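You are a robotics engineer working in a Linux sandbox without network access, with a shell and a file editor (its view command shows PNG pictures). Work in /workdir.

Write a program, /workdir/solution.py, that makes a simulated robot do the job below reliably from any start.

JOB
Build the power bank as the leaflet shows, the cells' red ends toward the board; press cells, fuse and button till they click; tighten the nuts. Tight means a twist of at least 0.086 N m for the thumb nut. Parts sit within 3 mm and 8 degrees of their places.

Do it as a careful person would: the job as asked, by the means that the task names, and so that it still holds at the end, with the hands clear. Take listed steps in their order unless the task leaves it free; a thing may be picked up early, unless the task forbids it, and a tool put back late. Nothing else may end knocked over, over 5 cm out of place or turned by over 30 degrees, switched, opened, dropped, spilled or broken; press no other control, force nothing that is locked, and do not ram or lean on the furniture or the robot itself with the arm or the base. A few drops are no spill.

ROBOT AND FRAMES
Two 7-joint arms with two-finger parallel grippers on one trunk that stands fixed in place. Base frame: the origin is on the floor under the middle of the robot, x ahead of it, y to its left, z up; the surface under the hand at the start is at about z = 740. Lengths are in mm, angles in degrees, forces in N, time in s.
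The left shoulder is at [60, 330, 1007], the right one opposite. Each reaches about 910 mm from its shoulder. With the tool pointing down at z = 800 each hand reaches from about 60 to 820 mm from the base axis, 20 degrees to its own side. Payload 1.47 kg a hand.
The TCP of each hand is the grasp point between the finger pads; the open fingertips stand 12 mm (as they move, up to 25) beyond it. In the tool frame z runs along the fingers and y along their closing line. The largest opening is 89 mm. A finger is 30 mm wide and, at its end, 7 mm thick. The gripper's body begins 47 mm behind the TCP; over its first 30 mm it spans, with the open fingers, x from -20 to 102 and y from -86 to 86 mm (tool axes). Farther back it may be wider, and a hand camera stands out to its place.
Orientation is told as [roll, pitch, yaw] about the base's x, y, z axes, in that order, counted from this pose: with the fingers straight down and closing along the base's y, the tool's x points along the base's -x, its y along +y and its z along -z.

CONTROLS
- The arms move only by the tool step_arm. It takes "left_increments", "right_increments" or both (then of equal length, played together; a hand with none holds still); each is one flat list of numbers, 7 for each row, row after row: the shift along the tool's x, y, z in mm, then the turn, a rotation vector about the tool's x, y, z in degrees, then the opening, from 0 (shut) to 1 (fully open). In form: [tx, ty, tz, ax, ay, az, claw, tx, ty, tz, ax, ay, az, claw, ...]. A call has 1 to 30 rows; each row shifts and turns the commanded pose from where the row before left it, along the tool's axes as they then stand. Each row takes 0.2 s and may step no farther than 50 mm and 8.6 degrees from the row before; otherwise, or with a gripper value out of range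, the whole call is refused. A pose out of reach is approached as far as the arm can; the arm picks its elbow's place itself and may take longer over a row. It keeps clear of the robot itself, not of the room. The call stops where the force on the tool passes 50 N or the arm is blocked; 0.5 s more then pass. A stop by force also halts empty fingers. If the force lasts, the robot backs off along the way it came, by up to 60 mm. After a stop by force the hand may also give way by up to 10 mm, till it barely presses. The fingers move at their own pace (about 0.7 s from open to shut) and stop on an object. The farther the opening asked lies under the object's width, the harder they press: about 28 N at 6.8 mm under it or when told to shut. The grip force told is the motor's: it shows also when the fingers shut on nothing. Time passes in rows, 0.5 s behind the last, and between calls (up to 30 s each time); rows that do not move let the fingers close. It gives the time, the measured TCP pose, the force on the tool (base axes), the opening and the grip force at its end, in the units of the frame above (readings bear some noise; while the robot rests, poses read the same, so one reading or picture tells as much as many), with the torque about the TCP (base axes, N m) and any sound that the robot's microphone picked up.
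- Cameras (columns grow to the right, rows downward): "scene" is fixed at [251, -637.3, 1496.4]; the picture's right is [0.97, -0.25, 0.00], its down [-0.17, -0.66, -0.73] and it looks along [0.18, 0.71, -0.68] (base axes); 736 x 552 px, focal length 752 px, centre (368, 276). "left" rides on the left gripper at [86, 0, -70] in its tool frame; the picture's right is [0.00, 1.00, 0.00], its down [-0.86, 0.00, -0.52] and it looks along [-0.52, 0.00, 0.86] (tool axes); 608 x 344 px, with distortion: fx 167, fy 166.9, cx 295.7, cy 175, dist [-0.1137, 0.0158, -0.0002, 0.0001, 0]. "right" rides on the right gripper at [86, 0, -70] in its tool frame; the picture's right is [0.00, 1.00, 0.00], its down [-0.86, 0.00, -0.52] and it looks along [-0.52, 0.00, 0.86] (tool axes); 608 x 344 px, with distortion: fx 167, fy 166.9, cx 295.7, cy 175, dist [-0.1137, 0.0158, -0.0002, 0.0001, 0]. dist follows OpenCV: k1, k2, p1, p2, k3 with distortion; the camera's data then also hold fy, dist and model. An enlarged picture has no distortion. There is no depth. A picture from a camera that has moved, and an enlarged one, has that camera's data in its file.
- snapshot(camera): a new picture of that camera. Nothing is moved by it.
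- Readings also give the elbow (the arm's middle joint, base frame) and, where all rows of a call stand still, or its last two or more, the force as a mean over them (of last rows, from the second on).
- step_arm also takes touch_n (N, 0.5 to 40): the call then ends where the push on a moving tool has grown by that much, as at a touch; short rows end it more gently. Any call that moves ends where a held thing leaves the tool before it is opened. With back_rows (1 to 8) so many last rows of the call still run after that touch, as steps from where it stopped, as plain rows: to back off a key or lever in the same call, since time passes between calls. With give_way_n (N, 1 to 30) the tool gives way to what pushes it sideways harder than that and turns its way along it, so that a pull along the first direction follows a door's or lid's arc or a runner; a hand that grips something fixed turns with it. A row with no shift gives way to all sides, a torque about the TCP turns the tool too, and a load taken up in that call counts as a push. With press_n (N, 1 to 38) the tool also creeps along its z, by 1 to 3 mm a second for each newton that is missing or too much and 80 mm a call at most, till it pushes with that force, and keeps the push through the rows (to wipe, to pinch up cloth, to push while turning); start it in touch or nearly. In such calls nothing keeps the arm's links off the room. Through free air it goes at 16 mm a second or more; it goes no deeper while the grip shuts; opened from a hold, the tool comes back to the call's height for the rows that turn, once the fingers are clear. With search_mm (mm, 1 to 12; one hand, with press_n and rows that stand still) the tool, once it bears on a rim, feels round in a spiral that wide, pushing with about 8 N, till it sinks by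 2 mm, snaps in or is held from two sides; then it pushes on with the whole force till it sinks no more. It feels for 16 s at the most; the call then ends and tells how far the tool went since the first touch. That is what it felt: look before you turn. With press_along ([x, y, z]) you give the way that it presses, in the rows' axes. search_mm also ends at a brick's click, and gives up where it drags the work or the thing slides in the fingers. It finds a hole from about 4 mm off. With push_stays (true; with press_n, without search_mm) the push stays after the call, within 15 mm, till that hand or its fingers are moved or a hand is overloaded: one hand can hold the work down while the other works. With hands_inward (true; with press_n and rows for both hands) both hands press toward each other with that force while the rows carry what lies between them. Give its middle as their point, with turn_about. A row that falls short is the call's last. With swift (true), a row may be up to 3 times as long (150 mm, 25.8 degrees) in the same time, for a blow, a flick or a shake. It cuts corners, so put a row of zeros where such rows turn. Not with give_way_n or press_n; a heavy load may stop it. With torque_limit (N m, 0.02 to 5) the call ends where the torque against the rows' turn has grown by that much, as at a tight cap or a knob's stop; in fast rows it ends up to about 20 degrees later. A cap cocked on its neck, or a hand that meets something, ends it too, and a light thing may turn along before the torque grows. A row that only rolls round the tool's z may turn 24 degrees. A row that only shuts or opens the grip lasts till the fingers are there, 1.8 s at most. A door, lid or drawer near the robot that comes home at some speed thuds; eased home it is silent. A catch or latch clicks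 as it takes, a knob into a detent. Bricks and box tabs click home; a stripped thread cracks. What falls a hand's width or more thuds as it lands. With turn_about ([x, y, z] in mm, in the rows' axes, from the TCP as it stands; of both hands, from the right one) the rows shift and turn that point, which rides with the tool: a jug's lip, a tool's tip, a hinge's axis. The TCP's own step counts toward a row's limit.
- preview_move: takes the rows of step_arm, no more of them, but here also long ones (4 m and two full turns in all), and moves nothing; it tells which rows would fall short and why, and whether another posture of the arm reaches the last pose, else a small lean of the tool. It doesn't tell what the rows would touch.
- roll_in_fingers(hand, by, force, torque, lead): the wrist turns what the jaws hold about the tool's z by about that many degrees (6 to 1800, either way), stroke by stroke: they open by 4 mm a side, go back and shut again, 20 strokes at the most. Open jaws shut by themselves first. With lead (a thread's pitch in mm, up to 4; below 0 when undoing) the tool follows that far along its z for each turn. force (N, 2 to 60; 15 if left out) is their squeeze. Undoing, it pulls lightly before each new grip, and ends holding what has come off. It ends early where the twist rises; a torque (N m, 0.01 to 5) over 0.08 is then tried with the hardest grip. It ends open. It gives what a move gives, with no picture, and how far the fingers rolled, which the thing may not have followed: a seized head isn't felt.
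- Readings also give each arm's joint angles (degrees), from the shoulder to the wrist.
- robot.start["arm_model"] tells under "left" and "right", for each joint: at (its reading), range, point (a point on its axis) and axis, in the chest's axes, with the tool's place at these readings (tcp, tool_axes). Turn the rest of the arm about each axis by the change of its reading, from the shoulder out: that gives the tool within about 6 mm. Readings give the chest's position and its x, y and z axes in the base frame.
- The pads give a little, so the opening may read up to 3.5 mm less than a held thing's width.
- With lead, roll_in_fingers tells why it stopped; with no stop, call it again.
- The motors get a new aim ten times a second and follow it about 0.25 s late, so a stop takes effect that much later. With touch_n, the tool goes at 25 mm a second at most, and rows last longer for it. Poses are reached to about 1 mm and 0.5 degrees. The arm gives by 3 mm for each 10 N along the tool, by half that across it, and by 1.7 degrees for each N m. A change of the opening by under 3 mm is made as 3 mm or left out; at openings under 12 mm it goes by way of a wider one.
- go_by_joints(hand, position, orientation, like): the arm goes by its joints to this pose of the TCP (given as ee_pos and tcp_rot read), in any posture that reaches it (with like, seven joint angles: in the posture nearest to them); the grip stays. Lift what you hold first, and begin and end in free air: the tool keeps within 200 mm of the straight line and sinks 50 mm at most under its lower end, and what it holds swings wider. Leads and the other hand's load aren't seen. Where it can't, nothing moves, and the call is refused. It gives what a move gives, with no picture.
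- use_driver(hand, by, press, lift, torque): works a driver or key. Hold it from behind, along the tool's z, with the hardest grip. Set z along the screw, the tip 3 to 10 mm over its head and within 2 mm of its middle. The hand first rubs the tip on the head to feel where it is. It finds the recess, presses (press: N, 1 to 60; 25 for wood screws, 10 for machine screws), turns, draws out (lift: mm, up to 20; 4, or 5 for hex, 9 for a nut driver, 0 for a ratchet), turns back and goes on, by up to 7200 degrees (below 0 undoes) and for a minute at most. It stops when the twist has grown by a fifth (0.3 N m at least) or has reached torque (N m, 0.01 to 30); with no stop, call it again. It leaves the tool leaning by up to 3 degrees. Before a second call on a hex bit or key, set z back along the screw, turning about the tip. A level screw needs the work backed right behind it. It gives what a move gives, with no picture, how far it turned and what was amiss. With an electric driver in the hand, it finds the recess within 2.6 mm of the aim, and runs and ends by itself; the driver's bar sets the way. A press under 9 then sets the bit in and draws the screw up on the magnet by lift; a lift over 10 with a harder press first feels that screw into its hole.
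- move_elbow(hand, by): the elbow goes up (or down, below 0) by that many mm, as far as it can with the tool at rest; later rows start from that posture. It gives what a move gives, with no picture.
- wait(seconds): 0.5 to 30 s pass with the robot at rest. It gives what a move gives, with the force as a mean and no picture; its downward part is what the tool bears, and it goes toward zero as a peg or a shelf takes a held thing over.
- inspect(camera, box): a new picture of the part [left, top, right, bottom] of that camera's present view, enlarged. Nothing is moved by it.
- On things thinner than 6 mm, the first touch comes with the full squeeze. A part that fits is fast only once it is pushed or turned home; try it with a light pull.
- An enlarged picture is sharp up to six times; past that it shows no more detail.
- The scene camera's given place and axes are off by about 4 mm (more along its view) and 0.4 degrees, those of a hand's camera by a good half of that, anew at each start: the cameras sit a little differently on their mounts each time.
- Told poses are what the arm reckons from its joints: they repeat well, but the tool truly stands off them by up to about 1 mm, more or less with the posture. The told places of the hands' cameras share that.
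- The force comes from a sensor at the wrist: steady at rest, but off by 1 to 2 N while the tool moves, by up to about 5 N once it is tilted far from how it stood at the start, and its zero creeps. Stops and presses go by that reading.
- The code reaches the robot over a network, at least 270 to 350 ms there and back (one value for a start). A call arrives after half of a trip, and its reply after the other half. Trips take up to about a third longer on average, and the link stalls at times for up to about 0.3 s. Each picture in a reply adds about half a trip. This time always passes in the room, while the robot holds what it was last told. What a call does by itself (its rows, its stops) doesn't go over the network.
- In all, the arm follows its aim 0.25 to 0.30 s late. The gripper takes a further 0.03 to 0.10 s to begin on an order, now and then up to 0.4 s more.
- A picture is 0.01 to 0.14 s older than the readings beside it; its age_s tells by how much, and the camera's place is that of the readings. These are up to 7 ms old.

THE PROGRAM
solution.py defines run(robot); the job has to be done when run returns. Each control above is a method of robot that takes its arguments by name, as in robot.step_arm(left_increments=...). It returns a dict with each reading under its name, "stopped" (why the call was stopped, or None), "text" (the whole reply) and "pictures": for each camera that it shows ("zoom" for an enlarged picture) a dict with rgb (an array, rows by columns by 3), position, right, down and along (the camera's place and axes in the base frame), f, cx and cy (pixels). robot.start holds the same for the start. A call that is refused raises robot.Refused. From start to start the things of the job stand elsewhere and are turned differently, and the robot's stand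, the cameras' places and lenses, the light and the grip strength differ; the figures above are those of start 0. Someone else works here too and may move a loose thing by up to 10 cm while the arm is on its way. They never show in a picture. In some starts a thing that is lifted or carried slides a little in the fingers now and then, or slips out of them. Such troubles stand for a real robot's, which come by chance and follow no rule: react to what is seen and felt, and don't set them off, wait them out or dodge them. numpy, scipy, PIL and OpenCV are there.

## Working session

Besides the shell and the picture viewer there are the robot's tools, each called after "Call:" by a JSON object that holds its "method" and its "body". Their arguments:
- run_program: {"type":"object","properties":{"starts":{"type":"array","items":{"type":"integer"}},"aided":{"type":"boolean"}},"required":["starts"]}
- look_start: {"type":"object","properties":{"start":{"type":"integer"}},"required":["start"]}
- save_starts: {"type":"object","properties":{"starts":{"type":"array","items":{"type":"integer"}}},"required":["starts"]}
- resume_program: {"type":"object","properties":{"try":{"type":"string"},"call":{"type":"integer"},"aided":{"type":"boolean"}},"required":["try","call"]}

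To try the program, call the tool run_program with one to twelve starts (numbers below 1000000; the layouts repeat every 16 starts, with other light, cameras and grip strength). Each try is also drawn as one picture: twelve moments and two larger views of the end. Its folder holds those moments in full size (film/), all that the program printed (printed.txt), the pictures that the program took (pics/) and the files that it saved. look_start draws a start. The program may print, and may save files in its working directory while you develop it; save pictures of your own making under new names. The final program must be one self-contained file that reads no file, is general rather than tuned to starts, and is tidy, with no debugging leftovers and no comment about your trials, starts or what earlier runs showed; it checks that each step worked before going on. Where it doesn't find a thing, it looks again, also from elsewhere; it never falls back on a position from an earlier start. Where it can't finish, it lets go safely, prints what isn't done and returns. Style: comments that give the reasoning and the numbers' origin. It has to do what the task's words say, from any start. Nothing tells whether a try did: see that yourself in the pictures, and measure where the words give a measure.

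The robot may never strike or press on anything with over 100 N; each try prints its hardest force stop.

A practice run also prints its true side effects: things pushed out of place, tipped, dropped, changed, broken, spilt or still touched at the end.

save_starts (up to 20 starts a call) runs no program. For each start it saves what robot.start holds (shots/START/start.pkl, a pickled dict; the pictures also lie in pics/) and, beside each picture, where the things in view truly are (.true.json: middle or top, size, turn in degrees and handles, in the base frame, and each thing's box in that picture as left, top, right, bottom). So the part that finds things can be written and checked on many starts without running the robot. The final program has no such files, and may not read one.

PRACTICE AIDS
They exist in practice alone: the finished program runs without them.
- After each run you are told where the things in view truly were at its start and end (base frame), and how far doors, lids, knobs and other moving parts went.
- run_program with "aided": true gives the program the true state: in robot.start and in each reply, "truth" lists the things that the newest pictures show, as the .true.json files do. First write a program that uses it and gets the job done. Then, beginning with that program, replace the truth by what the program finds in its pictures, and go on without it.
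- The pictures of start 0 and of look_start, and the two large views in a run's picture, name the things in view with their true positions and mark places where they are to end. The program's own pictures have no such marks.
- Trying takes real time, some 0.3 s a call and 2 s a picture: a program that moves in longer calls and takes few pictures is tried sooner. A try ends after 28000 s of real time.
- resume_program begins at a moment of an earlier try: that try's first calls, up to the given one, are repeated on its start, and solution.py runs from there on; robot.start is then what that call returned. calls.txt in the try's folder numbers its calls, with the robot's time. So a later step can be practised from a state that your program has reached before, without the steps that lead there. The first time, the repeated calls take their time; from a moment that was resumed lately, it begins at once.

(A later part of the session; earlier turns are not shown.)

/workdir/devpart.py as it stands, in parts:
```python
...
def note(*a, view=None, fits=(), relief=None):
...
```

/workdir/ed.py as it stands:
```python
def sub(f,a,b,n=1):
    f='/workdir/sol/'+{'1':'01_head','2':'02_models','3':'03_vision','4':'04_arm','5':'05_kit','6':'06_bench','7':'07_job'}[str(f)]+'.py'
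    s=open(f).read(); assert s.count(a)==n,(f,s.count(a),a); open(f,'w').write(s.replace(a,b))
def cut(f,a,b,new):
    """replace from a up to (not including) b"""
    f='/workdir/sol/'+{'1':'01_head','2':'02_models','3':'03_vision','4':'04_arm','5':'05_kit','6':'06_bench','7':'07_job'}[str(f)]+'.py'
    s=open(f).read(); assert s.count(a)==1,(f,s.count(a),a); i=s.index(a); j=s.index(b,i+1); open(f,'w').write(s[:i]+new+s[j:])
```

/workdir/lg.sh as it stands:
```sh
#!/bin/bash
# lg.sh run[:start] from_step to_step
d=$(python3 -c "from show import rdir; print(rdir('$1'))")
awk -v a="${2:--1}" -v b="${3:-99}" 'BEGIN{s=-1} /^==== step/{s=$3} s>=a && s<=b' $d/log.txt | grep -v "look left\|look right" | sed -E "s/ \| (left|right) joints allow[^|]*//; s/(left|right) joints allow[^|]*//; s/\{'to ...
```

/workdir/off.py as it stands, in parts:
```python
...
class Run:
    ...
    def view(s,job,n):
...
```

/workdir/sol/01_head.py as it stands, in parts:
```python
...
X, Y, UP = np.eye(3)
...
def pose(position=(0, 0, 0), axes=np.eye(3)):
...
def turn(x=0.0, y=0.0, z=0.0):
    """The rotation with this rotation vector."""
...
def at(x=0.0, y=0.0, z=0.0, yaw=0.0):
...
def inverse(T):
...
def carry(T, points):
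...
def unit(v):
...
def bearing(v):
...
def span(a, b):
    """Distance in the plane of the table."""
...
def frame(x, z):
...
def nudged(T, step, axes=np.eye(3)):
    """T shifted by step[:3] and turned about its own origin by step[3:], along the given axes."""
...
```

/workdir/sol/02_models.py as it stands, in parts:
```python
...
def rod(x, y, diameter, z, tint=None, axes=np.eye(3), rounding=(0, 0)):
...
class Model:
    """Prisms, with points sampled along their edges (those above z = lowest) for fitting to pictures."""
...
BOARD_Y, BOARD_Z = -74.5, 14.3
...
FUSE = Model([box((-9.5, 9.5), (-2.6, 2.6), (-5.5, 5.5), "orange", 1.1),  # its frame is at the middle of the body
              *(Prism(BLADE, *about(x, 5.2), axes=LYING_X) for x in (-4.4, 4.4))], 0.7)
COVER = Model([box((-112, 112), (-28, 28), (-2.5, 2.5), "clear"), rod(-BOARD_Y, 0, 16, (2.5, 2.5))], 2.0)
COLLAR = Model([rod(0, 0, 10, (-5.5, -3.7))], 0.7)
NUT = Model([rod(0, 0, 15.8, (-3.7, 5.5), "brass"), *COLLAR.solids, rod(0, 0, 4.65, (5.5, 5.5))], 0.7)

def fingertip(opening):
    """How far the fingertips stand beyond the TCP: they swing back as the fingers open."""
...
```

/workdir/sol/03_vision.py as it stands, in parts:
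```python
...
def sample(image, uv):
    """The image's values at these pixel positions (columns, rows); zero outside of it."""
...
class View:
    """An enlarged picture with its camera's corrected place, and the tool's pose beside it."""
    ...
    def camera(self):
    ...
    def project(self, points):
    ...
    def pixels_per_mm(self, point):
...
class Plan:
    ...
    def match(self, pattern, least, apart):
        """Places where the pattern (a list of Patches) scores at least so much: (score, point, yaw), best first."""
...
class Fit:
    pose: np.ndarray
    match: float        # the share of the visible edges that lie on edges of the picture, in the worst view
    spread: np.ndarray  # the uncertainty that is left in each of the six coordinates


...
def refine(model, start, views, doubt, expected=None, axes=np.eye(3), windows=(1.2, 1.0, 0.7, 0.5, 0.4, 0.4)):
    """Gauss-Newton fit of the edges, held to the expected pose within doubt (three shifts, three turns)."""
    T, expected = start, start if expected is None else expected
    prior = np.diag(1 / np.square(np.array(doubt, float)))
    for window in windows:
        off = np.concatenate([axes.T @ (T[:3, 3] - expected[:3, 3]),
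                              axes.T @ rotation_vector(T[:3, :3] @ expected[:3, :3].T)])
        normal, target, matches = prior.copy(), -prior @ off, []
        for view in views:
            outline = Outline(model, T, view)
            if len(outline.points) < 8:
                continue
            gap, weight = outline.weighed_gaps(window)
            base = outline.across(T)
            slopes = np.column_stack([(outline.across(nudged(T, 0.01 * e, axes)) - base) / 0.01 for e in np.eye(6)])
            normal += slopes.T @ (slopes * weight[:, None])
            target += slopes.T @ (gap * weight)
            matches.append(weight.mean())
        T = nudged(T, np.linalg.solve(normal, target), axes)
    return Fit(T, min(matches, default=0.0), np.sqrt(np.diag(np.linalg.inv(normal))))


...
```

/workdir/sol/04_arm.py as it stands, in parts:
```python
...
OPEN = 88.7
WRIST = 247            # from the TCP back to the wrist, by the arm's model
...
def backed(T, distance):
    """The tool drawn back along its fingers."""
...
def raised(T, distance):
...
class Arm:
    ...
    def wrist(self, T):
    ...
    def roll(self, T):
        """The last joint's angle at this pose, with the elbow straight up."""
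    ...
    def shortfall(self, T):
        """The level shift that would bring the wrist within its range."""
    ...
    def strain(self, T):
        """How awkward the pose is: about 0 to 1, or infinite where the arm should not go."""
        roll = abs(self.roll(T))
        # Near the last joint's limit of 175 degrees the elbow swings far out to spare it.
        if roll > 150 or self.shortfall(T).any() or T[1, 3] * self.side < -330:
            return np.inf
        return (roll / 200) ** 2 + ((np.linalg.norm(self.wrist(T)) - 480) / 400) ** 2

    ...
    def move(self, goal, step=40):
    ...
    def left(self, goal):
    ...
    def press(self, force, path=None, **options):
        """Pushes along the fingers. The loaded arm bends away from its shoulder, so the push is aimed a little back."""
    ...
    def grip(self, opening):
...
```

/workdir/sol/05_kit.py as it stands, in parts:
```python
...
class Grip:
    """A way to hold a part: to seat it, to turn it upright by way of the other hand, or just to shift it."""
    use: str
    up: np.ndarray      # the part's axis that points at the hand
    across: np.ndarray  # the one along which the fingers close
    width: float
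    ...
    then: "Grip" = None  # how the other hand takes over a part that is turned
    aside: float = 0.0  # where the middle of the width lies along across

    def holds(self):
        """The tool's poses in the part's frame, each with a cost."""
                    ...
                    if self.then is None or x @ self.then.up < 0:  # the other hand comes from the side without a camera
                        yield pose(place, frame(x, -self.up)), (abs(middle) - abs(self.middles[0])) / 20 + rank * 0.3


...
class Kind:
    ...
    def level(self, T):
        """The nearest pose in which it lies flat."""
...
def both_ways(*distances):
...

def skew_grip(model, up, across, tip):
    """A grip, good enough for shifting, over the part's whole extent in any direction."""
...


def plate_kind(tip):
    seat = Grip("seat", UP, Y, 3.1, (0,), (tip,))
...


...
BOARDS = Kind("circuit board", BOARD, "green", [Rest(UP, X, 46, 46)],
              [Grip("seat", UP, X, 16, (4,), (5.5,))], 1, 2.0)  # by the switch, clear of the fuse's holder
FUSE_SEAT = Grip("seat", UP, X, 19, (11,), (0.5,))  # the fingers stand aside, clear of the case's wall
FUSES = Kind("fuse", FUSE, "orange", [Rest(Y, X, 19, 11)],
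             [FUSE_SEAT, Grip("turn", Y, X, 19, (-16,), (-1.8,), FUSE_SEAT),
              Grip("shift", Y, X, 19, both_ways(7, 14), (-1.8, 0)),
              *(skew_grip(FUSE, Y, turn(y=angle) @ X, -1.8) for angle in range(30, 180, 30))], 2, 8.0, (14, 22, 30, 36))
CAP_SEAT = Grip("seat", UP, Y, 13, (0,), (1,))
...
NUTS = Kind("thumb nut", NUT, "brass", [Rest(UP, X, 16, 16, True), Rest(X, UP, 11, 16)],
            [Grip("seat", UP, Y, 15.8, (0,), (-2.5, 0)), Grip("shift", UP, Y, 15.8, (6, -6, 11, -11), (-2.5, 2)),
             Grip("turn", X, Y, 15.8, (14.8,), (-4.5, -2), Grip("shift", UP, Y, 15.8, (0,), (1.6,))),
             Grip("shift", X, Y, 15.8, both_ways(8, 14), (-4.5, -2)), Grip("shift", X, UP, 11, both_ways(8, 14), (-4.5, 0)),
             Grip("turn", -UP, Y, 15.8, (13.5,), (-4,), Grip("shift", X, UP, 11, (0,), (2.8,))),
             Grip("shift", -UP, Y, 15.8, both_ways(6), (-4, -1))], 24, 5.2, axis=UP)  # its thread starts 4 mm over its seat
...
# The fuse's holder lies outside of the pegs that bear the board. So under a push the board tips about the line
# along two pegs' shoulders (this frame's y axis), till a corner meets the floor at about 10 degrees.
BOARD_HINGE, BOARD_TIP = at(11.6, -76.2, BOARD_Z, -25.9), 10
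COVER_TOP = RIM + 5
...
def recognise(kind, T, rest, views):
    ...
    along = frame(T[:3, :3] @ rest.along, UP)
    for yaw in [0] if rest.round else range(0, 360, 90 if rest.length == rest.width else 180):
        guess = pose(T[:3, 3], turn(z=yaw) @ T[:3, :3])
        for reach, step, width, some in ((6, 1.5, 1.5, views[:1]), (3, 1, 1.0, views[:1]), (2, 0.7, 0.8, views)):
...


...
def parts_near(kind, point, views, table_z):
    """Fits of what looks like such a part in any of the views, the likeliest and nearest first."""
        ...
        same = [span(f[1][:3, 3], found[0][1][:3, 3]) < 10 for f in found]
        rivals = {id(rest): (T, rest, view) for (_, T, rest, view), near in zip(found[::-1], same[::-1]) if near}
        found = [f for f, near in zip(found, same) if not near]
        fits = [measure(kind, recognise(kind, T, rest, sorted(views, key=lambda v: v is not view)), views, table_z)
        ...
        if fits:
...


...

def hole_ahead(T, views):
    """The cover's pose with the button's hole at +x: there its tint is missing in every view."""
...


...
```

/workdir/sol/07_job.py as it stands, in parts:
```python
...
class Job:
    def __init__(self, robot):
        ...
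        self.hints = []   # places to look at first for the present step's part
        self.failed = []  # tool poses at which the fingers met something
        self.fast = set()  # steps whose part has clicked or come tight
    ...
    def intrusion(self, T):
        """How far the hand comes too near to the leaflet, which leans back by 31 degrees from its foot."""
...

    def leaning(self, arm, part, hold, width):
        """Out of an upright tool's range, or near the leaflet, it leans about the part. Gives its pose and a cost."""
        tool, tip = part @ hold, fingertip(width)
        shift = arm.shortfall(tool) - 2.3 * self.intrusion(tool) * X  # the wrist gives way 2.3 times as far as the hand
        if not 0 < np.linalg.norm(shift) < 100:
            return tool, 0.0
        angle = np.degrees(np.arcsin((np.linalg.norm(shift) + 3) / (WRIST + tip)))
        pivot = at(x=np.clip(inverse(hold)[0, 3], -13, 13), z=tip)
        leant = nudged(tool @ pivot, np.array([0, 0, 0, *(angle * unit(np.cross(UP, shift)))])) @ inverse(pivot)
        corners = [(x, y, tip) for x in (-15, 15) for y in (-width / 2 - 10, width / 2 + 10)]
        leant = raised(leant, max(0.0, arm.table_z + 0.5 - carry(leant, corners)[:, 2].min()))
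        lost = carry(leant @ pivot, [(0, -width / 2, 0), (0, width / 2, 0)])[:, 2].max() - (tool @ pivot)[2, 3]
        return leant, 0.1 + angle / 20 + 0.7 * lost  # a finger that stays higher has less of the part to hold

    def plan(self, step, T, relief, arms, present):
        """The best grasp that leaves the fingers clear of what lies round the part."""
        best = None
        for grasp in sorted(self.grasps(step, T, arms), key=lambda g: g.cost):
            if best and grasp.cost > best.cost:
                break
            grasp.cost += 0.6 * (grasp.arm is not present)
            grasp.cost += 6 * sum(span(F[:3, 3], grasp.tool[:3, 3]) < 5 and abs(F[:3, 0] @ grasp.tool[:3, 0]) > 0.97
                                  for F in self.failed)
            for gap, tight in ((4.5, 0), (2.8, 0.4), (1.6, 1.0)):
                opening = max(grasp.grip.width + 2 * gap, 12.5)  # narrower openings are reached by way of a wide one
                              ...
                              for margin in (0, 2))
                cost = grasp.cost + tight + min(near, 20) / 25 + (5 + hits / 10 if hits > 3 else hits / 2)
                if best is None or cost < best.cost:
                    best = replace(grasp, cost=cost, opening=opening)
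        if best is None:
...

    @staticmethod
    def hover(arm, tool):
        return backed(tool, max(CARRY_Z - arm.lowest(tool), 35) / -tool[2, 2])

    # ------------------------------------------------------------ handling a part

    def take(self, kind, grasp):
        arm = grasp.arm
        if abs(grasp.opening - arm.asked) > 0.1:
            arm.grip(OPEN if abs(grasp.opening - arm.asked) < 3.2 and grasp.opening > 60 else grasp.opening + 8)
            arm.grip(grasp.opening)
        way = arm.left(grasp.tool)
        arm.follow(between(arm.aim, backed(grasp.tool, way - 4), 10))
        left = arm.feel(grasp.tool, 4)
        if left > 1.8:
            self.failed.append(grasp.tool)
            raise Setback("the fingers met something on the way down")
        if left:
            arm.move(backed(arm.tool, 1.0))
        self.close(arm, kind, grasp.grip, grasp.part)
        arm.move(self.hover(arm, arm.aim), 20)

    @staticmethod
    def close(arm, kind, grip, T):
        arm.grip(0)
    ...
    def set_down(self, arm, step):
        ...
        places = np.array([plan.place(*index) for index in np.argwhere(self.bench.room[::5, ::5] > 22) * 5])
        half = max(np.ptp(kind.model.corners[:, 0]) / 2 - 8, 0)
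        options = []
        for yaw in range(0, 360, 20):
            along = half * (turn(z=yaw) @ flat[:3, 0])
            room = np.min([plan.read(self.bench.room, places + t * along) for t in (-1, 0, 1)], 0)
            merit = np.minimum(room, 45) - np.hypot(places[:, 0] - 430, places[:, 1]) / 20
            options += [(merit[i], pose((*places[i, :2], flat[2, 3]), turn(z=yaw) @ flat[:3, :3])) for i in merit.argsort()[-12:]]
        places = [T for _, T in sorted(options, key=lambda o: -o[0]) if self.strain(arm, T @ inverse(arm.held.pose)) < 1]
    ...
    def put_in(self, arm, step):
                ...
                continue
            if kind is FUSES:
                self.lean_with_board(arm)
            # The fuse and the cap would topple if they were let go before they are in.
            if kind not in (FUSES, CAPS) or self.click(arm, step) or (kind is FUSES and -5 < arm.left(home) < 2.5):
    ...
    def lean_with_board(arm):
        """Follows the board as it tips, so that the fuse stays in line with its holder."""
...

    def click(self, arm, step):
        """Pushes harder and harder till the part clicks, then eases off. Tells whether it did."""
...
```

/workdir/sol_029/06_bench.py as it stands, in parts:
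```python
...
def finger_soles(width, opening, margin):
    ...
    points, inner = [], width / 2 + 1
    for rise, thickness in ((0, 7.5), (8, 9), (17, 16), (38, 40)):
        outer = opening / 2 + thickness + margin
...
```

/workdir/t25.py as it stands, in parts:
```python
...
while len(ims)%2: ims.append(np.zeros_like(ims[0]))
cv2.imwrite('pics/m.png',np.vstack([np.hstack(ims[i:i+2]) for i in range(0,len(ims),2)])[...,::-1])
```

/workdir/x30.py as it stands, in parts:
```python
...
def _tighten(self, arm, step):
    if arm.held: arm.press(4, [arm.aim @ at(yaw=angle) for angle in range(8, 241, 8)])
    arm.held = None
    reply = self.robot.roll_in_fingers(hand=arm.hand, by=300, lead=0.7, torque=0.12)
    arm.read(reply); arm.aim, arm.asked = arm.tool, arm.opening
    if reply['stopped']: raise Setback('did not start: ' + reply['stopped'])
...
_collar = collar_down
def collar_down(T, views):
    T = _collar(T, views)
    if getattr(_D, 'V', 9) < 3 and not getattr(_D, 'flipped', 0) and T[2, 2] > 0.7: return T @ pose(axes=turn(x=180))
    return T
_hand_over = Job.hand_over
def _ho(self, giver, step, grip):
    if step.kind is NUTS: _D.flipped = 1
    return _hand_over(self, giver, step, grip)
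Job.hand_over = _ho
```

```bash
cd /workdir; cp -r sol sol_030; cat > e31.py <<'E'
from ed import *
# --- fit quality over several views
sub(3,"# the share of the visible edges that lie on edges of the picture, in the worst view","# the share of the visible edges that lie on edges of the picture; the worst view counts most")
sub(3,"    return Fit(T, min(matches, default=0.0), np.sqrt(np.diag(np.linalg.inv(normal))))",
"    match = len(matches) / sum(1 / (m + 1e-9) for m in matches) if matches else 0.0\n    return Fit(T, match, np.sqrt(np.diag(np.linalg.inv(normal))))")
# --- roll limit
sub(4,'''        roll = abs(self.roll(T))
        # Near the last joint's limit of 175 degrees the elbow swings far out to spare it.
        if roll > 150 or self.shortfall(T).any() or T[1, 3] * self.side < -330:
            return np.inf
        return (roll / 200) ** 2 + ((np.linalg.norm(self.wrist(T)) - 480) / 400) ** 2''',
'''        roll, reach = abs(self.roll(T)), np.linalg.norm(self.wrist(T))
        # Near the last joint's limit of 175 degrees the elbow swings out to spare it: far, unless the arm is stretched.
        if roll > (172 if reach > 600 else 150) or self.shortfall(T).any() or T[1, 3] * self.side < -330:
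            return np.inf
        return (roll / 200) ** 2 + (roll > 150) + ((reach - 480) / 400) ** 2''')
# --- grips
sub(5,'''    aside: float = 0.0  # where the middle of the width lies along across
''','''    aside: float = 0.0  # where the middle of the width lies along across
    cost: float = 0.0   # for being less sure than others
''')
sub(5,'''                        yield pose(place, frame(x, -self.up)), (abs(middle) - abs(self.middles[0])) / 20 + rank * 0.3''',
'''                        cost = self.cost + (abs(middle) - abs(self.middles[0])) / 20 + rank * 0.3
                        yield pose(place, frame(x, -self.up)), cost''')
cut(5,"def skew_grip(","def plate_kind","")
sub(5,'''              Grip("shift", Y, X, 19, both_ways(7, 14), (-1.8, 0)),
              *(skew_grip(FUSE, Y, turn(y=angle) @ X, -1.8) for angle in range(30, 180, 30))], 2, 8.0, (14, 22, 30, 36))''',
'''              Grip("shift", Y, X, 19, both_ways(8, 14), (-1.8, 0)),
              # Askew by more than this, the pads meet its blades and flick it away.
              *(Grip("shift", Y, turn(y=angle) @ X, 20.7, both_ways(8), (-1.8,), cost=1.2) for angle in (-15, 15))],
             2, 8.0, (22, 28, 34))''')
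sub(5,'''              [Grip("seat", UP, X, 16, (4,), (5.5,))], 1, 2.0)  # by the switch, clear of the fuse's holder''',
'''              [Grip("seat", UP, X, 16, (4,), (5.5,)),  # by the switch, clear of the fuse's holder
               Grip("shift", UP, X, 16, (12, 18), (5.5,)), Grip("shift", UP, Y, 30, both_ways(8, 14), (5.5,), aside=7),
               Grip("shift", UP, X, 21.7, (-24, -28), (5.5,), aside=1)], 1, 2.0)''')
sub(5,"till a corner meets the floor at about 10 degrees.\nBOARD_HINGE, BOARD_TIP = at(11.6, -76.2, BOARD_Z, -25.9), 10",
"till a corner meets the floor.\nBOARD_HINGE, BOARD_TIP = at(11.6, -76.2, BOARD_Z, -25.9), 11")
# --- finger shape
sub(6,"((0, 7.5), (8, 9), (17, 16), (38, 40))","((0, 7.5), (4, 9.5), (8, 12), (13, 16), (30, 40))")
# --- leaning
cut(7,"    def leaning(self","    def plan(self",'''    def leaning(self, arm, part, hold, width):
        """The tool's pose, and a cost. Out of an upright tool's range, or near the leaflet, it leans about the part:
        straight back, or better about the closing line, which keeps both pads level."""
        tool, tip = part @ hold, fingertip(width)
        shift = arm.shortfall(tool) - 2 * self.intrusion(tool) * X  # the wrist gives way twice as far as the hand
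        pivot = at(x=np.clip(inverse(hold)[0, 3], -13, 13), z=tip)
        corners = [(x, y, tip) for x in (-15, 15) for y in (-width / 2 - 10, width / 2 + 10)]
        options = [(tool, 0.0)]
        for way in (unit(shift), tool[:3, 0] * np.sign(tool[:3, 0] @ shift)) if shift.any() else ():
            least = np.degrees(shift @ shift / (way @ shift + 1e-9) / (WRIST + tip))
            for angle in np.arange(min(least, 25) + 0.5, 24, 2):
                leant = nudged(tool @ pivot, np.array([0, 0, 0, *(angle * unit(np.cross(UP, way)))])) @ inverse(pivot)
                leant = raised(leant, max(0.0, arm.table_z + 0.5 - carry(leant, corners)[:, 2].min()))
                if self.strain(arm, leant) < np.inf:
                    lost, askew = (leant @ pivot - tool @ pivot)[2, 3], np.degrees(abs(leant[2, 1] - tool[2, 1]))
                    options.append((leant, 0.1 + angle / 20 + lost / 2 + askew / 2))
                    break
        return min(options, key=lambda o: self.strain(arm, o[0]) + o[1])

''')
# --- failed grasps
sub(7,"        self.failed = []  # tool poses at which the fingers met something","        self.failed = []  # grasps that came to nothing\n        self.laid = []    # places where parts were set down")
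sub(7,'''            grasp.cost += 6 * sum(span(F[:3, 3], grasp.tool[:3, 3]) < 5 and abs(F[:3, 0] @ grasp.tool[:3, 0]) > 0.97
                                  for F in self.failed)
''','''            tried = [old.opening for old in self.failed
                     if span(old.tool[:3, 3], grasp.tool[:3, 3]) < 5 and abs(old.tool[:3, 0] @ grasp.tool[:3, 0]) > 0.97]
''')
sub(7,'''                cost = grasp.cost + tight + min(near, 20) / 25 + (5 + hits / 10 if hits > 3 else hits / 2)
''','''                cost = grasp.cost + tight + min(near, 20) / 25 + (5 + hits / 10 if hits > 3 else hits / 2)
                cost += sum(6 if opening > old - 1 else 2 for old in tried)  # narrower fingers may yet get by
''')
sub(7,'''        if left > 1.8:
            self.failed.append(grasp.tool)
            raise''','''        self.failed.append(grasp)
        if left > 1.8:
            raise''')
sub(7,'''        self.close(arm, kind, grasp.grip, grasp.part)
        arm.move(self.hover''','''        self.close(arm, kind, grasp.grip, grasp.part)
        self.failed.pop()
        arm.move(self.hover''')
# --- set down places
sub(7,'''        half = max(np.ptp(kind.model.corners[:, 0]) / 2 - 8, 0)
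''','''        half = max(np.ptp(kind.model.corners[:, 0]) / 2 - 8, 0)
        used = sum(np.linalg.norm(places - place, axis=1) < 50 for place in self.laid[-3:])  # the map doesn't show those
''')
sub(7,"np.hypot(places[:, 0] - 430, places[:, 1]) / 20\n","np.hypot(places[:, 0] - 430, places[:, 1]) / 20 - 100 * used\n")
sub(7,'''        arm.move(self.hover(arm, arm.aim), 20)
        self.hints = [T[:3, 3]]
''','''        arm.move(self.hover(arm, arm.aim), 20)
        self.hints = [T[:3, 3]]
        self.laid.append(T[:3, 3])
''')
# --- fuse
sub(7,'''            if kind is FUSES:
                self.lean_with_board(arm)
''','''            if kind is FUSES and not self.start_fuse(arm):
                continue
''')
cut(7,"    @staticmethod\n    def lean_with_board","    def click(",'''    @staticmethod
    def start_fuse(arm):
        """Tips the board with the blades, leans with it, and feels whether they enter the slot."""
        arm.press(4)
        tips = arm.aim @ arm.held.pose @ at(z=FUSE.corners[:, 2].min())
        lean = np.append([0, 0, 0], BOARD_TIP * (arm.case @ BOARD_HINGE)[:3, 1])
        arm.press(4, [nudged(tips, lean * t) @ inverse(tips) @ arm.aim for t in np.linspace(0.2, 1, 5)])
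        start = arm.tool
        for search in ({}, {"search_mm": 2.5}):
            arm.press(14, **search)
            note("fuse sank", -arm.left(start), (inverse(start) @ arm.tool)[:3, 3])  # dev
            if arm.clicked or arm.left(start) < -1.5:  # on the holder's top it sinks by 0.7 mm, in the slot by 2.5
                return True
        arm.move(backed(arm.aim, 12))  # a harder push would squeeze it out of the fingers
        return False

''')
# --- nuts
sub(7,'''            arm.press(4, [arm.aim @ at(yaw=angle) for angle in range(8, 241, 8)])
        arm.held = None
''','''            arm.press(4, [arm.aim @ at(yaw=angle) for angle in range(8, 241, 8)])
            arm.grip(arm.opening + 8)
            arm.move(arm.aim @ at(yaw=-120))  # back to the middle of the wrist's range
''')
E
python3 e31.py; grep -n "def press" -A4 sol/04_arm.py; W=260 ./lg.sh 30:42 0 0 | head -0; grep -h "no room" runs/030_*/log.txt | cut -c1-400; grep -B3 -h "no room" runs/030_*/log.txt | cut -c1-200 | head
```

```text
135:    def press(self, force, path=None, **options):
136-        """Pushes along the fingers. The loaded arm bends away from its shoulder, so the push is aimed a little back."""
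137-        way = self.aim[:3, 2] - 0.12 * unit(self.wrist(self.aim) * [1, 1, 0]) * (path is None)
138-        self.follow(path or [self.aim] * 2, press_n=force, press_along=(self.aim[:3, :3].T @ unit(way)).tolist(), **options)
139-
#202 t510.5 l roll_in_fingers {'by': 300, 'lead': 0.7, 'torque': 0.12} [427.3, 159.6, 812.1] [0.1, -0.3, -72.9] F [0.2, -0.4, -0.6] w 16.1 J3 96 J7 -176 fingers rolled: 79.0 | strokes: 6 | stopped: the arm has no room for the strokes
  @ SETBACK did not start: the arm has no room for the strokes 
  @ lowered 6.81 [-0.13 -0.57 -6.81] 
#200 t473.0 l 2 {'press_n': 6, 'press_along': [0.04977145420862425, -0.10824014920844172, 0.9928780753160517], 'search_mm': 2} [426.4, 158.7, 813.3] [-0.1, 0.1, -90.7] F [0.7, -0.9, 0.1] w 14.9 J3 38 
#201 t479.8 l 30 {'press_n': 4, 'press_along': [-2.168404344971009e-19, 0.0, 0.9999999999989999]} [426.7, 158.6, 812.6] [-0.1, -0.2, 29.1] F [-0.5, -0.1, 3.5] w 14.9 J3 50 J7 -120 left joints allow a 
#202 t510.5 l roll_in_fingers {'by': 300, 'lead': 0.7, 'torque': 0.12} [427.3, 159.6, 812.1] [0.1, -0.3, -72.9] F [0.2, -0.4, -0.6] w 16.1 J3 96 J7 -176 fingers rolled: 79.0 | strokes: 6 | stopped: th
  @ SETBACK did not start: the arm has no room for the strokes 
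```

```bash
cd /workdir; cat > t26.py <<'E'
from off import *
import pickle
out=[]
for run in ['29:32','29:36','29:37']+[f'30:{s}' for s in (28,29,32,33,34,36,37,38,39)]:
    r=Run(run)
    for i,l in enumerate(r.log):
        m=re.match(r'  @ spot thumb nut \[(.*)\] ([\d.]+)',l)
        if not m or r.log[i-1].startswith('  @ spot'): continue
        looks=[int(x[1]) for x in (re.match(r'#(\d+) look',k) for k in r.log[:i]) if x][-2:]
        if out and out[-1][:2]==(run,looks): continue
        job=r.job(looks[0]); views=[r.view(job,n) for n in looks]
        v=np.array(m[1].split(),float); T=pose(v[:3],turn(*v[3:]))
        out.append((run,looks,T,float(m[2]),[(vv.rgb.astype(np.uint8),vv.f,vv.centre,vv.told,vv.tool,vv.eye.correction,vv.eye.table_colour) for vv in views],job.arms[r.hands[looks[0]]=='left'].table_z))
pickle.dump(out,open('nuts.pkl','wb')); print(len(out))
E
python3 t26.py; cat > nutset.py <<'E'
from off import *
def load():
    out=[]
    for run,looks,T,m,vs,tz in pickle.load(open('nuts.pkl','rb')):
        views=[]
        for rgb,f,c,told,tool,corr,tc in vs:
            p=dict(rgb=rgb,f=f,cx=c[0]+.5,cy=c[1]+.5,position=told[:3,3],right=told[:3,0],down=told[:3,1],along=told[:3,2])
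            views.append(View(p,types.SimpleNamespace(correction=corr,table_colour=tc),tool,OPEN))
        out.append((run,looks,T,m,views,tz))
    return out
def crop(vv,T,txt,n=120):
    uv=vv.project(T[:3,3]); im=(255*(vv.rgb/255.)**.65).astype(np.uint8); s=int(26*vv.pixels_per_mm(T[:3,3]))
    c=cv2.resize(cv2.getRectSubPix(im,(s,s),tuple(map(float,uv))),(n,n),interpolation=cv2.INTER_CUBIC); cv2.putText(c,txt,(2,11),0,.38,(255,255,0)); return c
def sheet(ims,k=14):
    while len(ims)%k: ims.append(np.zeros_like(ims[0]))
    cv2.imwrite('pics/m.png',np.vstack([np.hstack(ims[i:i+k]) for i in range(0,len(ims),k)])[...,::-1])
E
cat > t27.py <<'E'
from nutset import *
ims=[]
for i,(run,looks,T,m,views,tz) in enumerate(load()):
    over=T@pose(axes=turn(x=180)) if T[2,2]>0 else T
    s=[max(refine(COLLAR,raised(over,rise),[v],(0.5,0.5,0.3,0.1,0.1,0.1)).match for rise in ((0,.9,1.8) if T[2,2]>0 else (0,-.9,-1.8))) for v in views]
    ims+=[crop(v,T,f'{i} z{T[2,2]:.0f} {x:.2f}') for v,x in zip(views,s)]
sheet(ims)
E
python3 t27.py
```

```text
63
```

View /workdir/pics/m.png

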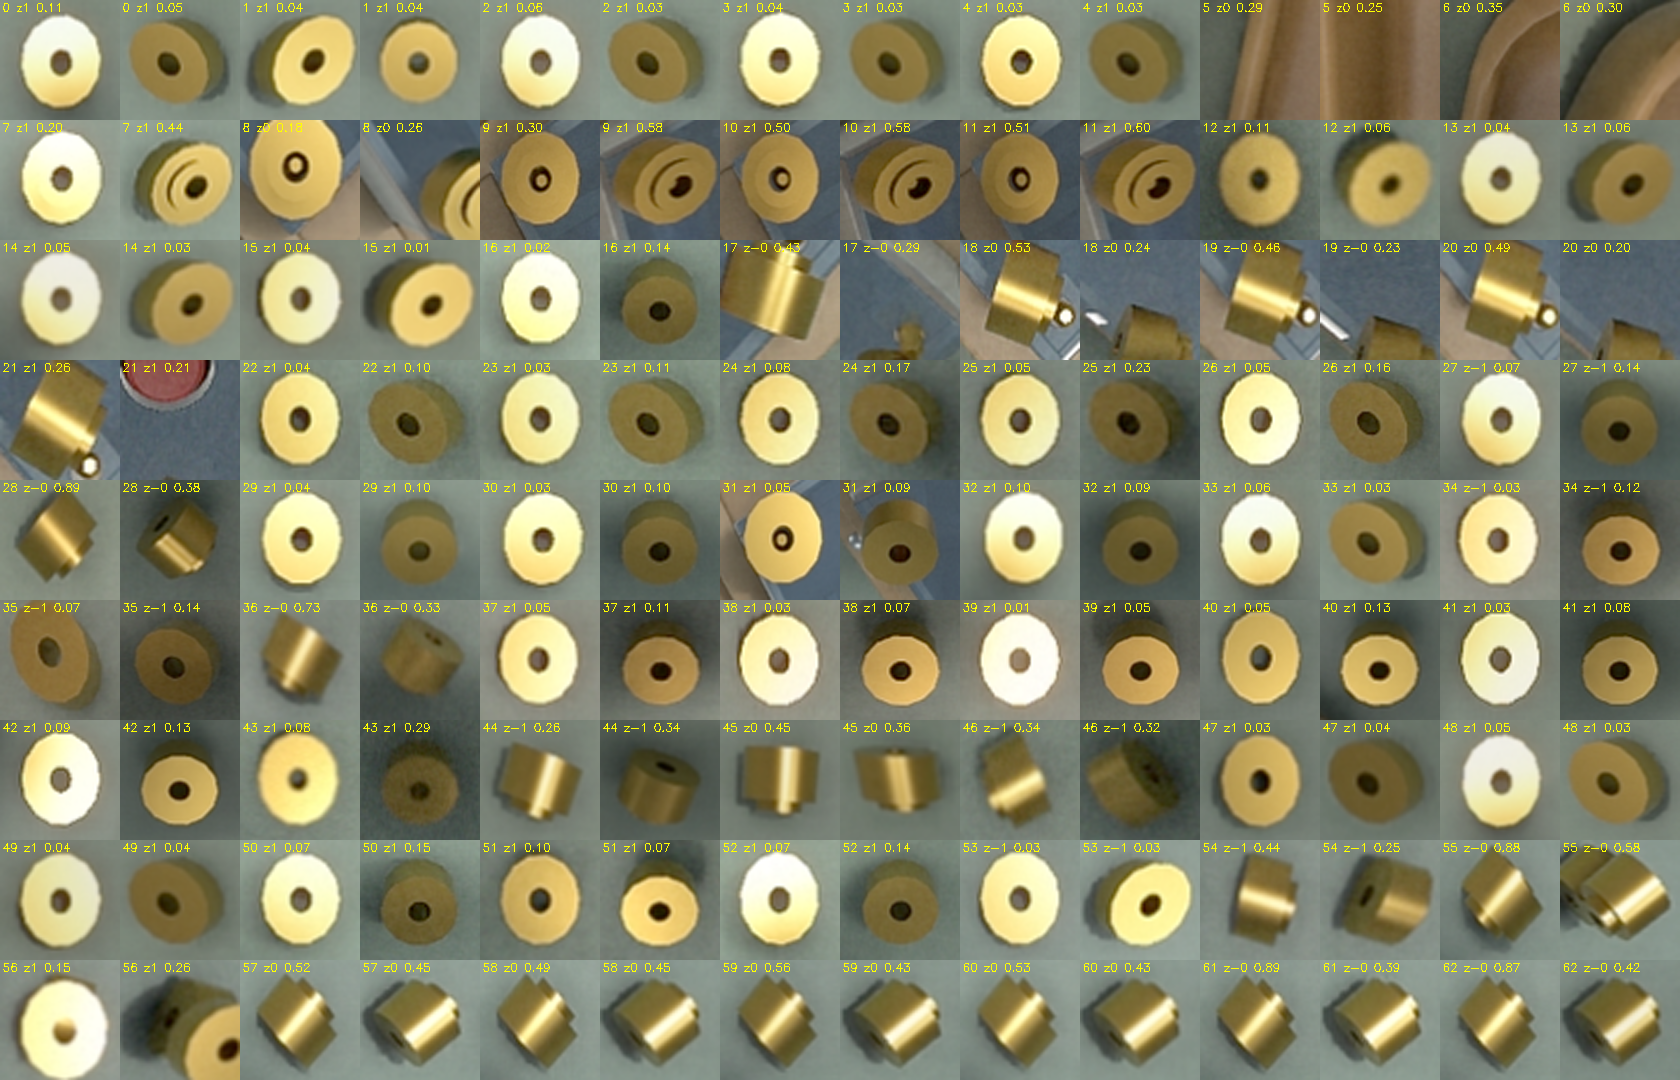

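```bash
cd /workdir; cat > e32.py <<'E'
from ed import *
cut(5,"def collar_down(","def hole_ahead",'''def collar_down(T, views):
    """A standing nut's pose with its collar at -z. Upside down, the collar's flank shows as a dark arc on its face."""
    if abs(T[2, 2]) < 0.7:
        return T
    upright, over = sorted((T, T @ pose(axes=turn(x=180))), key=lambda P: -P[2, 2])
    view = min(views, key=lambda v: unit(v.camera[:3, 3] - T[:3, 3])[2])  # the most slanting one
    angles = np.radians(bearing(view.camera[:3, 3] - T[:3, 3]) + np.arange(-50, 51, 5))
    arcs = [sample(view.rgb[..., 0], view.project(T[:3, 3] + np.column_stack(
        [5 * np.cos(angles), 5 * np.sin(angles), np.full(len(angles), z)]))).mean() for z in np.arange(4.5, 7.6, 0.3)]
    note("collar", min(arcs) / max(arcs))  # dev
    # The outline that was fitted is the body's, which stands lower by the collar's height.
    return raised(over, 0.9) if min(arcs) < 0.85 * max(arcs) else upright


''')
E
python3 e32.py; cat > t27.py <<'E'
from nutset import *
for i,(run,looks,T,m,views,tz) in enumerate(load()):
    if abs(T[2,2])<.7: continue
    view = min(views, key=lambda v: unit(v.camera[:3, 3] - T[:3, 3])[2])
    angles = np.radians(bearing(view.camera[:3, 3] - T[:3, 3]) + np.arange(-50, 51, 5))
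    arcs = np.array([sample(view.rgb[..., 0], view.project(T[:3, 3] + np.column_stack([5 * np.cos(angles), 5 * np.sin(angles), np.full(len(angles), z)]))).mean() for z in np.arange(3, 8.6, 0.5)])
    print(i,run,'z %.1f'%(T[2,3]-tz),'m',m,'el %.2f'%unit(view.camera[:3,3]-T[:3,3])[2],np.round(100*arcs/np.median(arcs)).astype(int))
E
python3 t27.py
```

```text
0 29:32 z 5.2 m 0.63 el 0.90 [102 102 101 101 100 100 100 100  99  99  99  98]
1 29:32 z 5.7 m 0.47 el 0.89 [100 100 100 100 100 100 100 100 100 100  99  99]
2 29:32 z 5.5 m 0.47 el 0.90 [101 101 100 100 100 100 100 100  99  99  98  98]
3 29:32 z 5.2 m 0.82 el 0.90 [102 101 101 101 100 100 100 100 100 100  99  99]
4 29:32 z 5.7 m 0.67 el 0.90 [101 100 100 100 100 100 100 100 100  99  99  98]
7 29:32 z 3.7 m 0.69 el 0.88 [109 110 110 107  93  73  55  55  68  88 107 117]
9 29:32 z 46.0 m 0.77 el 0.84 [107 106 106 104  96  71  50  44  61  89 107 109]
10 29:32 z 46.4 m 0.74 el 0.84 [107 106 106 106  94  70  45  39  57  87 108 110]
11 29:32 z 46.1 m 0.75 el 0.84 [108 107 108 106  94  70  46  42  60  91 108 110]
12 29:36 z 5.7 m 0.61 el 0.90 [102 101 101 101 100 100 100 100  99  99  99  98]
13 29:36 z 5.7 m 0.8 el 0.88 [101 101 101 101 101 100 100 100  99  99  99  99]
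14 29:36 z 5.6 m 0.8 el 0.88 [101 100 100 100 100 100 100 100 100  99  99  99]
15 29:36 z 5.7 m 0.72 el 0.88 [100 100 100 100 100 100 100 100 100  99  99  99]
16 29:37 z 5.8 m 0.83 el 0.91 [102 102 101 101 101 100 100  99  97  96  95  95]
21 29:37 z 5.5 m 0.0 el 0.91 [135 126 119 114 108 101  97  98  99  99  98  97]
22 29:37 z 5.9 m 0.88 el 0.89 [100 100 100 100 100 100 100 100 100 100  99  99]
23 29:37 z 5.9 m 0.91 el 0.90 [100 100 100 100 100 100 100 100  99  98  98  98]
24 30:29 z 5.7 m 0.84 el 0.90 [100 100 100 100 100 100 100 101 101 101 100  99]
25 30:29 z 5.3 m 0.82 el 0.90 [ 99 100 100 100 100 100 100 100 101 101 101 100]
26 30:29 z 5.6 m 0.84 el 0.90 [101 101 101 101 100 100 100 100 100 100 100  99]
27 30:32 z 5.5 m 0.69 el 0.91 [108 106 105 103 102 101  99  98  98  97  96  95]
29 30:32 z 5.5 m 0.71 el 0.91 [102 102 101 101 101 100 100  99  99  98  98  98]
30 30:32 z 5.6 m 0.57 el 0.90 [105 104 103 102 101 100 100  99  98  97  96  96]
31 30:32 z 51.3 m 0.52 el 0.85 [ 97  98  98  98  99 100 100 100 100 100 101 103]
32 30:32 z 5.6 m 0.31 el 0.90 [103 103 102 101 101 100 100  99  99  98  97  97]
33 30:32 z 5.7 m 0.75 el 0.90 [101 101 101 100 100 100 100 100  99  99  99  98]
34 30:33 z 5.5 m 0.65 el 0.90 [100 100 100 100  99  99 100 100 100 100 100 100]
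35 30:33 z 5.9 m 0.77 el 0.93 [103 103 102 101 100 100 100 100 100 100  99  98]
37 30:33 z 5.8 m 0.76 el 0.90 [ 99  99  99  99  99 100 100 101 101 101 101 101]
38 30:33 z 5.1 m 0.8 el 0.90 [ 99  99  99  99  99 100 100 101 101 101 102 102]
39 30:33 z 5.2 m 0.76 el 0.90 [ 99  99  99 100 100 100 100 100 100 100 100 101]
40 30:34 z 5.7 m 0.81 el 0.92 [ 98  99  99  99  99 100 100 100 101 101 101 102]
41 30:34 z 5.7 m 0.86 el 0.91 [ 97  98  98  99  99 100 100 100 101 101 102 102]
42 30:34 z 5.4 m 0.82 el 0.91 [ 99  99  99  99 100 100 100 100 101 101 101 101]
43 30:36 z 5.5 m 0.54 el 0.90 [100 100  99  99 100 100 101 102 101 101 100  98]
44 30:36 z 5.6 m 0.27 el 0.91 [ 68  66  69  75  84  95 105 114 121 125 127 129]
46 30:36 z 5.6 m 0.31 el 0.89 [ 72  73  77  83  90  96 104 111 118 127 138 150]
47 30:36 z 5.9 m 0.75 el 0.90 [101 101 101 101 101 100 100  99  99  99  99  99]
48 30:36 z 5.8 m 0.55 el 0.90 [102 102 101 101 101 100 100 100  99  99  99  98]
49 30:36 z 5.5 m 0.65 el 0.90 [101 101 100 100 100 100 100 100  99  99  99  99]
50 30:37 z 5.6 m 0.79 el 0.90 [103 102 102 101 101 100 100 100  99  99  98  97]
51 30:37 z 5.8 m 0.82 el 0.90 [ 99  99  99  99  99 100 100 101 101 101 101 101]
52 30:37 z 5.1 m 0.8 el 0.90 [104 104 103 102 101 100 100  99  98  98  97  97]
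53 30:39 z 5.3 m 0.72 el 0.89 [100 100 100 100 100 100 100 100 100 100 100 100]
54 30:39 z 5.6 m 0.33 el 0.89 [ 68  69  73  80  88  96 104 110 114 116 119 123]
56 30:39 z 5.5 m 0.23 el 0.89 [101  99  95  91  89  91  95 105 119 136 153 171]
```

```bash
cd /workdir; cat > e33.py <<'E'
from ed import *
cut(5,"    angles = np.radians(bearing(view.camera","def hole_ahead",'''    angles = np.radians(bearing(view.camera[:3, 3] - T[:3, 3]) + np.arange(-50, 51, 5))
    arc = T[:3, 3] + 5 * np.column_stack([np.cos(angles), np.sin(angles), 0 * angles])
    light = np.array([sample(view.rgb[..., 0], view.project(arc + z * UP)).mean() for z in np.arange(3, 8.6, 0.5)])
    dip = min(light[i] / min(light[:i].max(), light[i + 1:].max()) for i in range(1, len(light) - 1))
    note("collar", dip)  # dev
    return over if dip < 0.8 else upright


''')
sub(2,'''COLLAR = Model([rod(0, 0, 10, (-5.5, -3.7))], 0.7)
NUT = Model([rod(0, 0, 15.8, (-3.7, 5.5), "brass"), *COLLAR.solids, rod(0, 0, 4.65, (5.5, 5.5))], 0.7)''',
'''NUT = Model([rod(0, 0, 15.8, (-3.7, 5.5), "brass"), rod(0, 0, 10, (-5.5, -3.7)), rod(0, 0, 4.65, (5.5, 5.5))], 0.7)''')
sub(5,'''    for yaw in [0] if rest.round else range(0, 360, 90 if rest.length == rest.width else 180):
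''','''    # The plan tells the direction of a long part only, and never which end is which.
    for yaw in [0] if rest.round else range(0, 360, 180 if rest.length > 1.6 * rest.width else 90 if rest.length > 20 else 30):
''')
sub(5,'''        rivals = {id(rest): (T, rest, view) for (_, T, rest, view), near in zip(found[::-1], same[::-1]) if near}
''','''        rivals = {id(rest): (T, rest, view) for (_, T, rest, view), near in zip(found[::-1], same[::-1]) if near}
''')
E
python3 e33.py; cat > t28.py <<'E'
from nutset import *
ims=[]
sel=[int(a) for a in sys.argv[1:]]
for i,(run,looks,T,m,views,tz) in enumerate(load()):
    if sel and i not in sel: continue
    if T[2,3]-tz>30 or i in (5,6,8,17,18,19,20,21): continue
    t=time.time(); fit=next(parts_near(NUTS,T[:3,3],views,tz),None)
    if fit is None: print(i,'none'); continue
    print(i,run,'old z%.0f %.2f'%(T[2,2],m),'new z%.1f %.2f'%(fit.pose[2,2],fit.match),'h %.1f'%(fit.pose[2,3]-tz),'yaw %.0f %.0f'%(bearing(T[:3,2]),bearing(fit.pose[:3,2])),'%.1fs'%(time.time()-t))
E
python3 t28.py
```

```text
0 29:32 old z1 0.63 new z1.0 0.55 h 5.3 yaw 124 137 2.8s
1 29:32 old z1 0.47 new z1.0 0.60 h 5.7 yaw 76 71 2.4s
2 29:32 old z1 0.47 new z1.0 0.59 h 5.5 yaw 117 114 2.4s
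3 29:32 old z1 0.82 new z1.0 0.82 h 5.2 yaw 136 125 2.3s
4 29:32 old z1 0.67 new z1.0 0.71 h 5.7 yaw 135 145 2.7s
7 29:32 old z1 0.69 new z-1.0 0.71 h 3.7 yaw -45 134 2.7s
12 29:36 old z1 0.61 new z1.0 0.62 h 5.7 yaw 90 99 2.5s
13 29:36 old z1 0.80 new z1.0 0.80 h 5.7 yaw -45 -33 2.6s
14 29:36 old z1 0.80 new z1.0 0.80 h 5.6 yaw 0 -2 2.5s
15 29:36 old z1 0.72 new z1.0 0.73 h 5.7 yaw 18 21 2.6s
16 29:37 old z1 0.83 new z1.0 0.85 h 5.8 yaw -154 -145 2.4s
22 29:37 old z1 0.88 new z1.0 0.90 h 5.9 yaw 180 169 2.2s
23 29:37 old z1 0.91 new z1.0 0.92 h 5.9 yaw -90 -94 2.3s
24 30:29 old z1 0.84 new z1.0 0.89 h 5.7 yaw 180 -166 2.4s
25 30:29 old z1 0.82 new z1.0 0.85 h 5.3 yaw -118 -122 2.3s
26 30:29 old z1 0.84 new z1.0 0.85 h 5.6 yaw -134 -128 2.8s
27 30:32 old z-1 0.69 new z1.0 0.75 h 5.5 yaw 27 -141 2.5s
28 30:32 old z-0 0.78 new z0.0 0.82 h 7.7 yaw 90 90 2.3s
29 30:32 old z1 0.71 new z1.0 0.78 h 5.5 yaw -146 -153 2.5s
30 30:32 old z1 0.57 new z1.0 0.67 h 5.6 yaw -135 -132 2.5s
32 30:32 old z1 0.31 new z1.0 0.47 h 5.6 yaw -136 -134 2.5s
33 30:32 old z1 0.75 new z1.0 0.77 h 5.7 yaw 135 131 2.5s
34 30:33 old z-1 0.65 new z1.0 0.68 h 5.5 yaw -137 46 2.9s
35 30:33 old z-1 0.77 new z1.0 0.80 h 5.9 yaw 162 -21 2.8s
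36 30:33 old z-0 0.68 new z-0.0 0.70 h 7.1 yaw -91 -91 2.8s
37 30:33 old z1 0.76 new z1.0 0.78 h 5.8 yaw 90 78 2.8s
38 30:33 old z1 0.80 new z1.0 0.81 h 5.1 yaw 64 62 2.9s
39 30:33 old z1 0.76 new z1.0 0.77 h 5.2 yaw 20 13 3.5s
40 30:34 old z1 0.81 new z1.0 0.85 h 5.7 yaw 0 17 2.9s
41 30:34 old z1 0.86 new z1.0 0.88 h 5.7 yaw 1 -32 2.9s
42 30:34 old z1 0.82 new z1.0 0.82 h 5.4 yaw -89 -94 3.0s
43 30:36 old z1 0.54 new z1.0 0.62 h 5.5 yaw 0 6 3.1s
44 30:36 old z-1 0.27 new z-0.0 0.80 h 8.3 yaw 178 -49 3.0s
45 30:36 old z0 0.58 new z0.0 0.68 h 7.5 yaw -49 -49 2.8s
46 30:36 old z-1 0.31 new z-0.0 0.71 h 7.7 yaw 48 -49 2.7s
47 30:36 old z1 0.75 new z1.0 0.66 h 5.6 yaw 166 -177 3.2s
48 30:36 old z1 0.55 new z1.0 0.49 h 5.6 yaw 114 150 2.8s
49 30:36 old z1 0.65 new z1.0 0.75 h 5.5 yaw 162 150 2.9s
50 30:37 old z1 0.79 new z1.0 0.84 h 5.6 yaw -109 -114 2.5s
51 30:37 old z1 0.82 new z1.0 0.87 h 5.8 yaw 63 51 2.3s
52 30:37 old z1 0.80 new z1.0 0.81 h 5.1 yaw 44 59 2.7s
53 30:39 old z-1 0.72 new z1.0 0.79 h 5.3 yaw -149 30 2.3s
54 30:39 old z-1 0.33 new z-0.0 0.78 h 7.5 yaw 154 90 2.3s
55 30:39 old z-0 0.73 new z0.0 0.74 h 22.1 yaw -90 -90 2.1s
56 30:39 old z1 0.23 new z1.0 0.28 h 5.5 yaw -0 2 2.3s
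57 30:39 old z0 0.74 new z0.0 0.77 h 7.6 yaw 91 91 2.3s
58 30:39 old z0 0.71 new z0.0 0.74 h 7.3 yaw 91 91 2.2s
59 30:39 old z0 0.66 new z0.0 0.70 h 7.5 yaw 90 90 2.0s
60 30:39 old z0 0.65 new z0.0 0.68 h 7.2 yaw 90 90 2.3s
61 30:39 old z-0 0.76 new z-0.0 0.81 h 7.8 yaw 89 89 2.1s
62 30:39 old z-0 0.78 new z-0.0 0.82 h 7.7 yaw 89 89 2.1s
```

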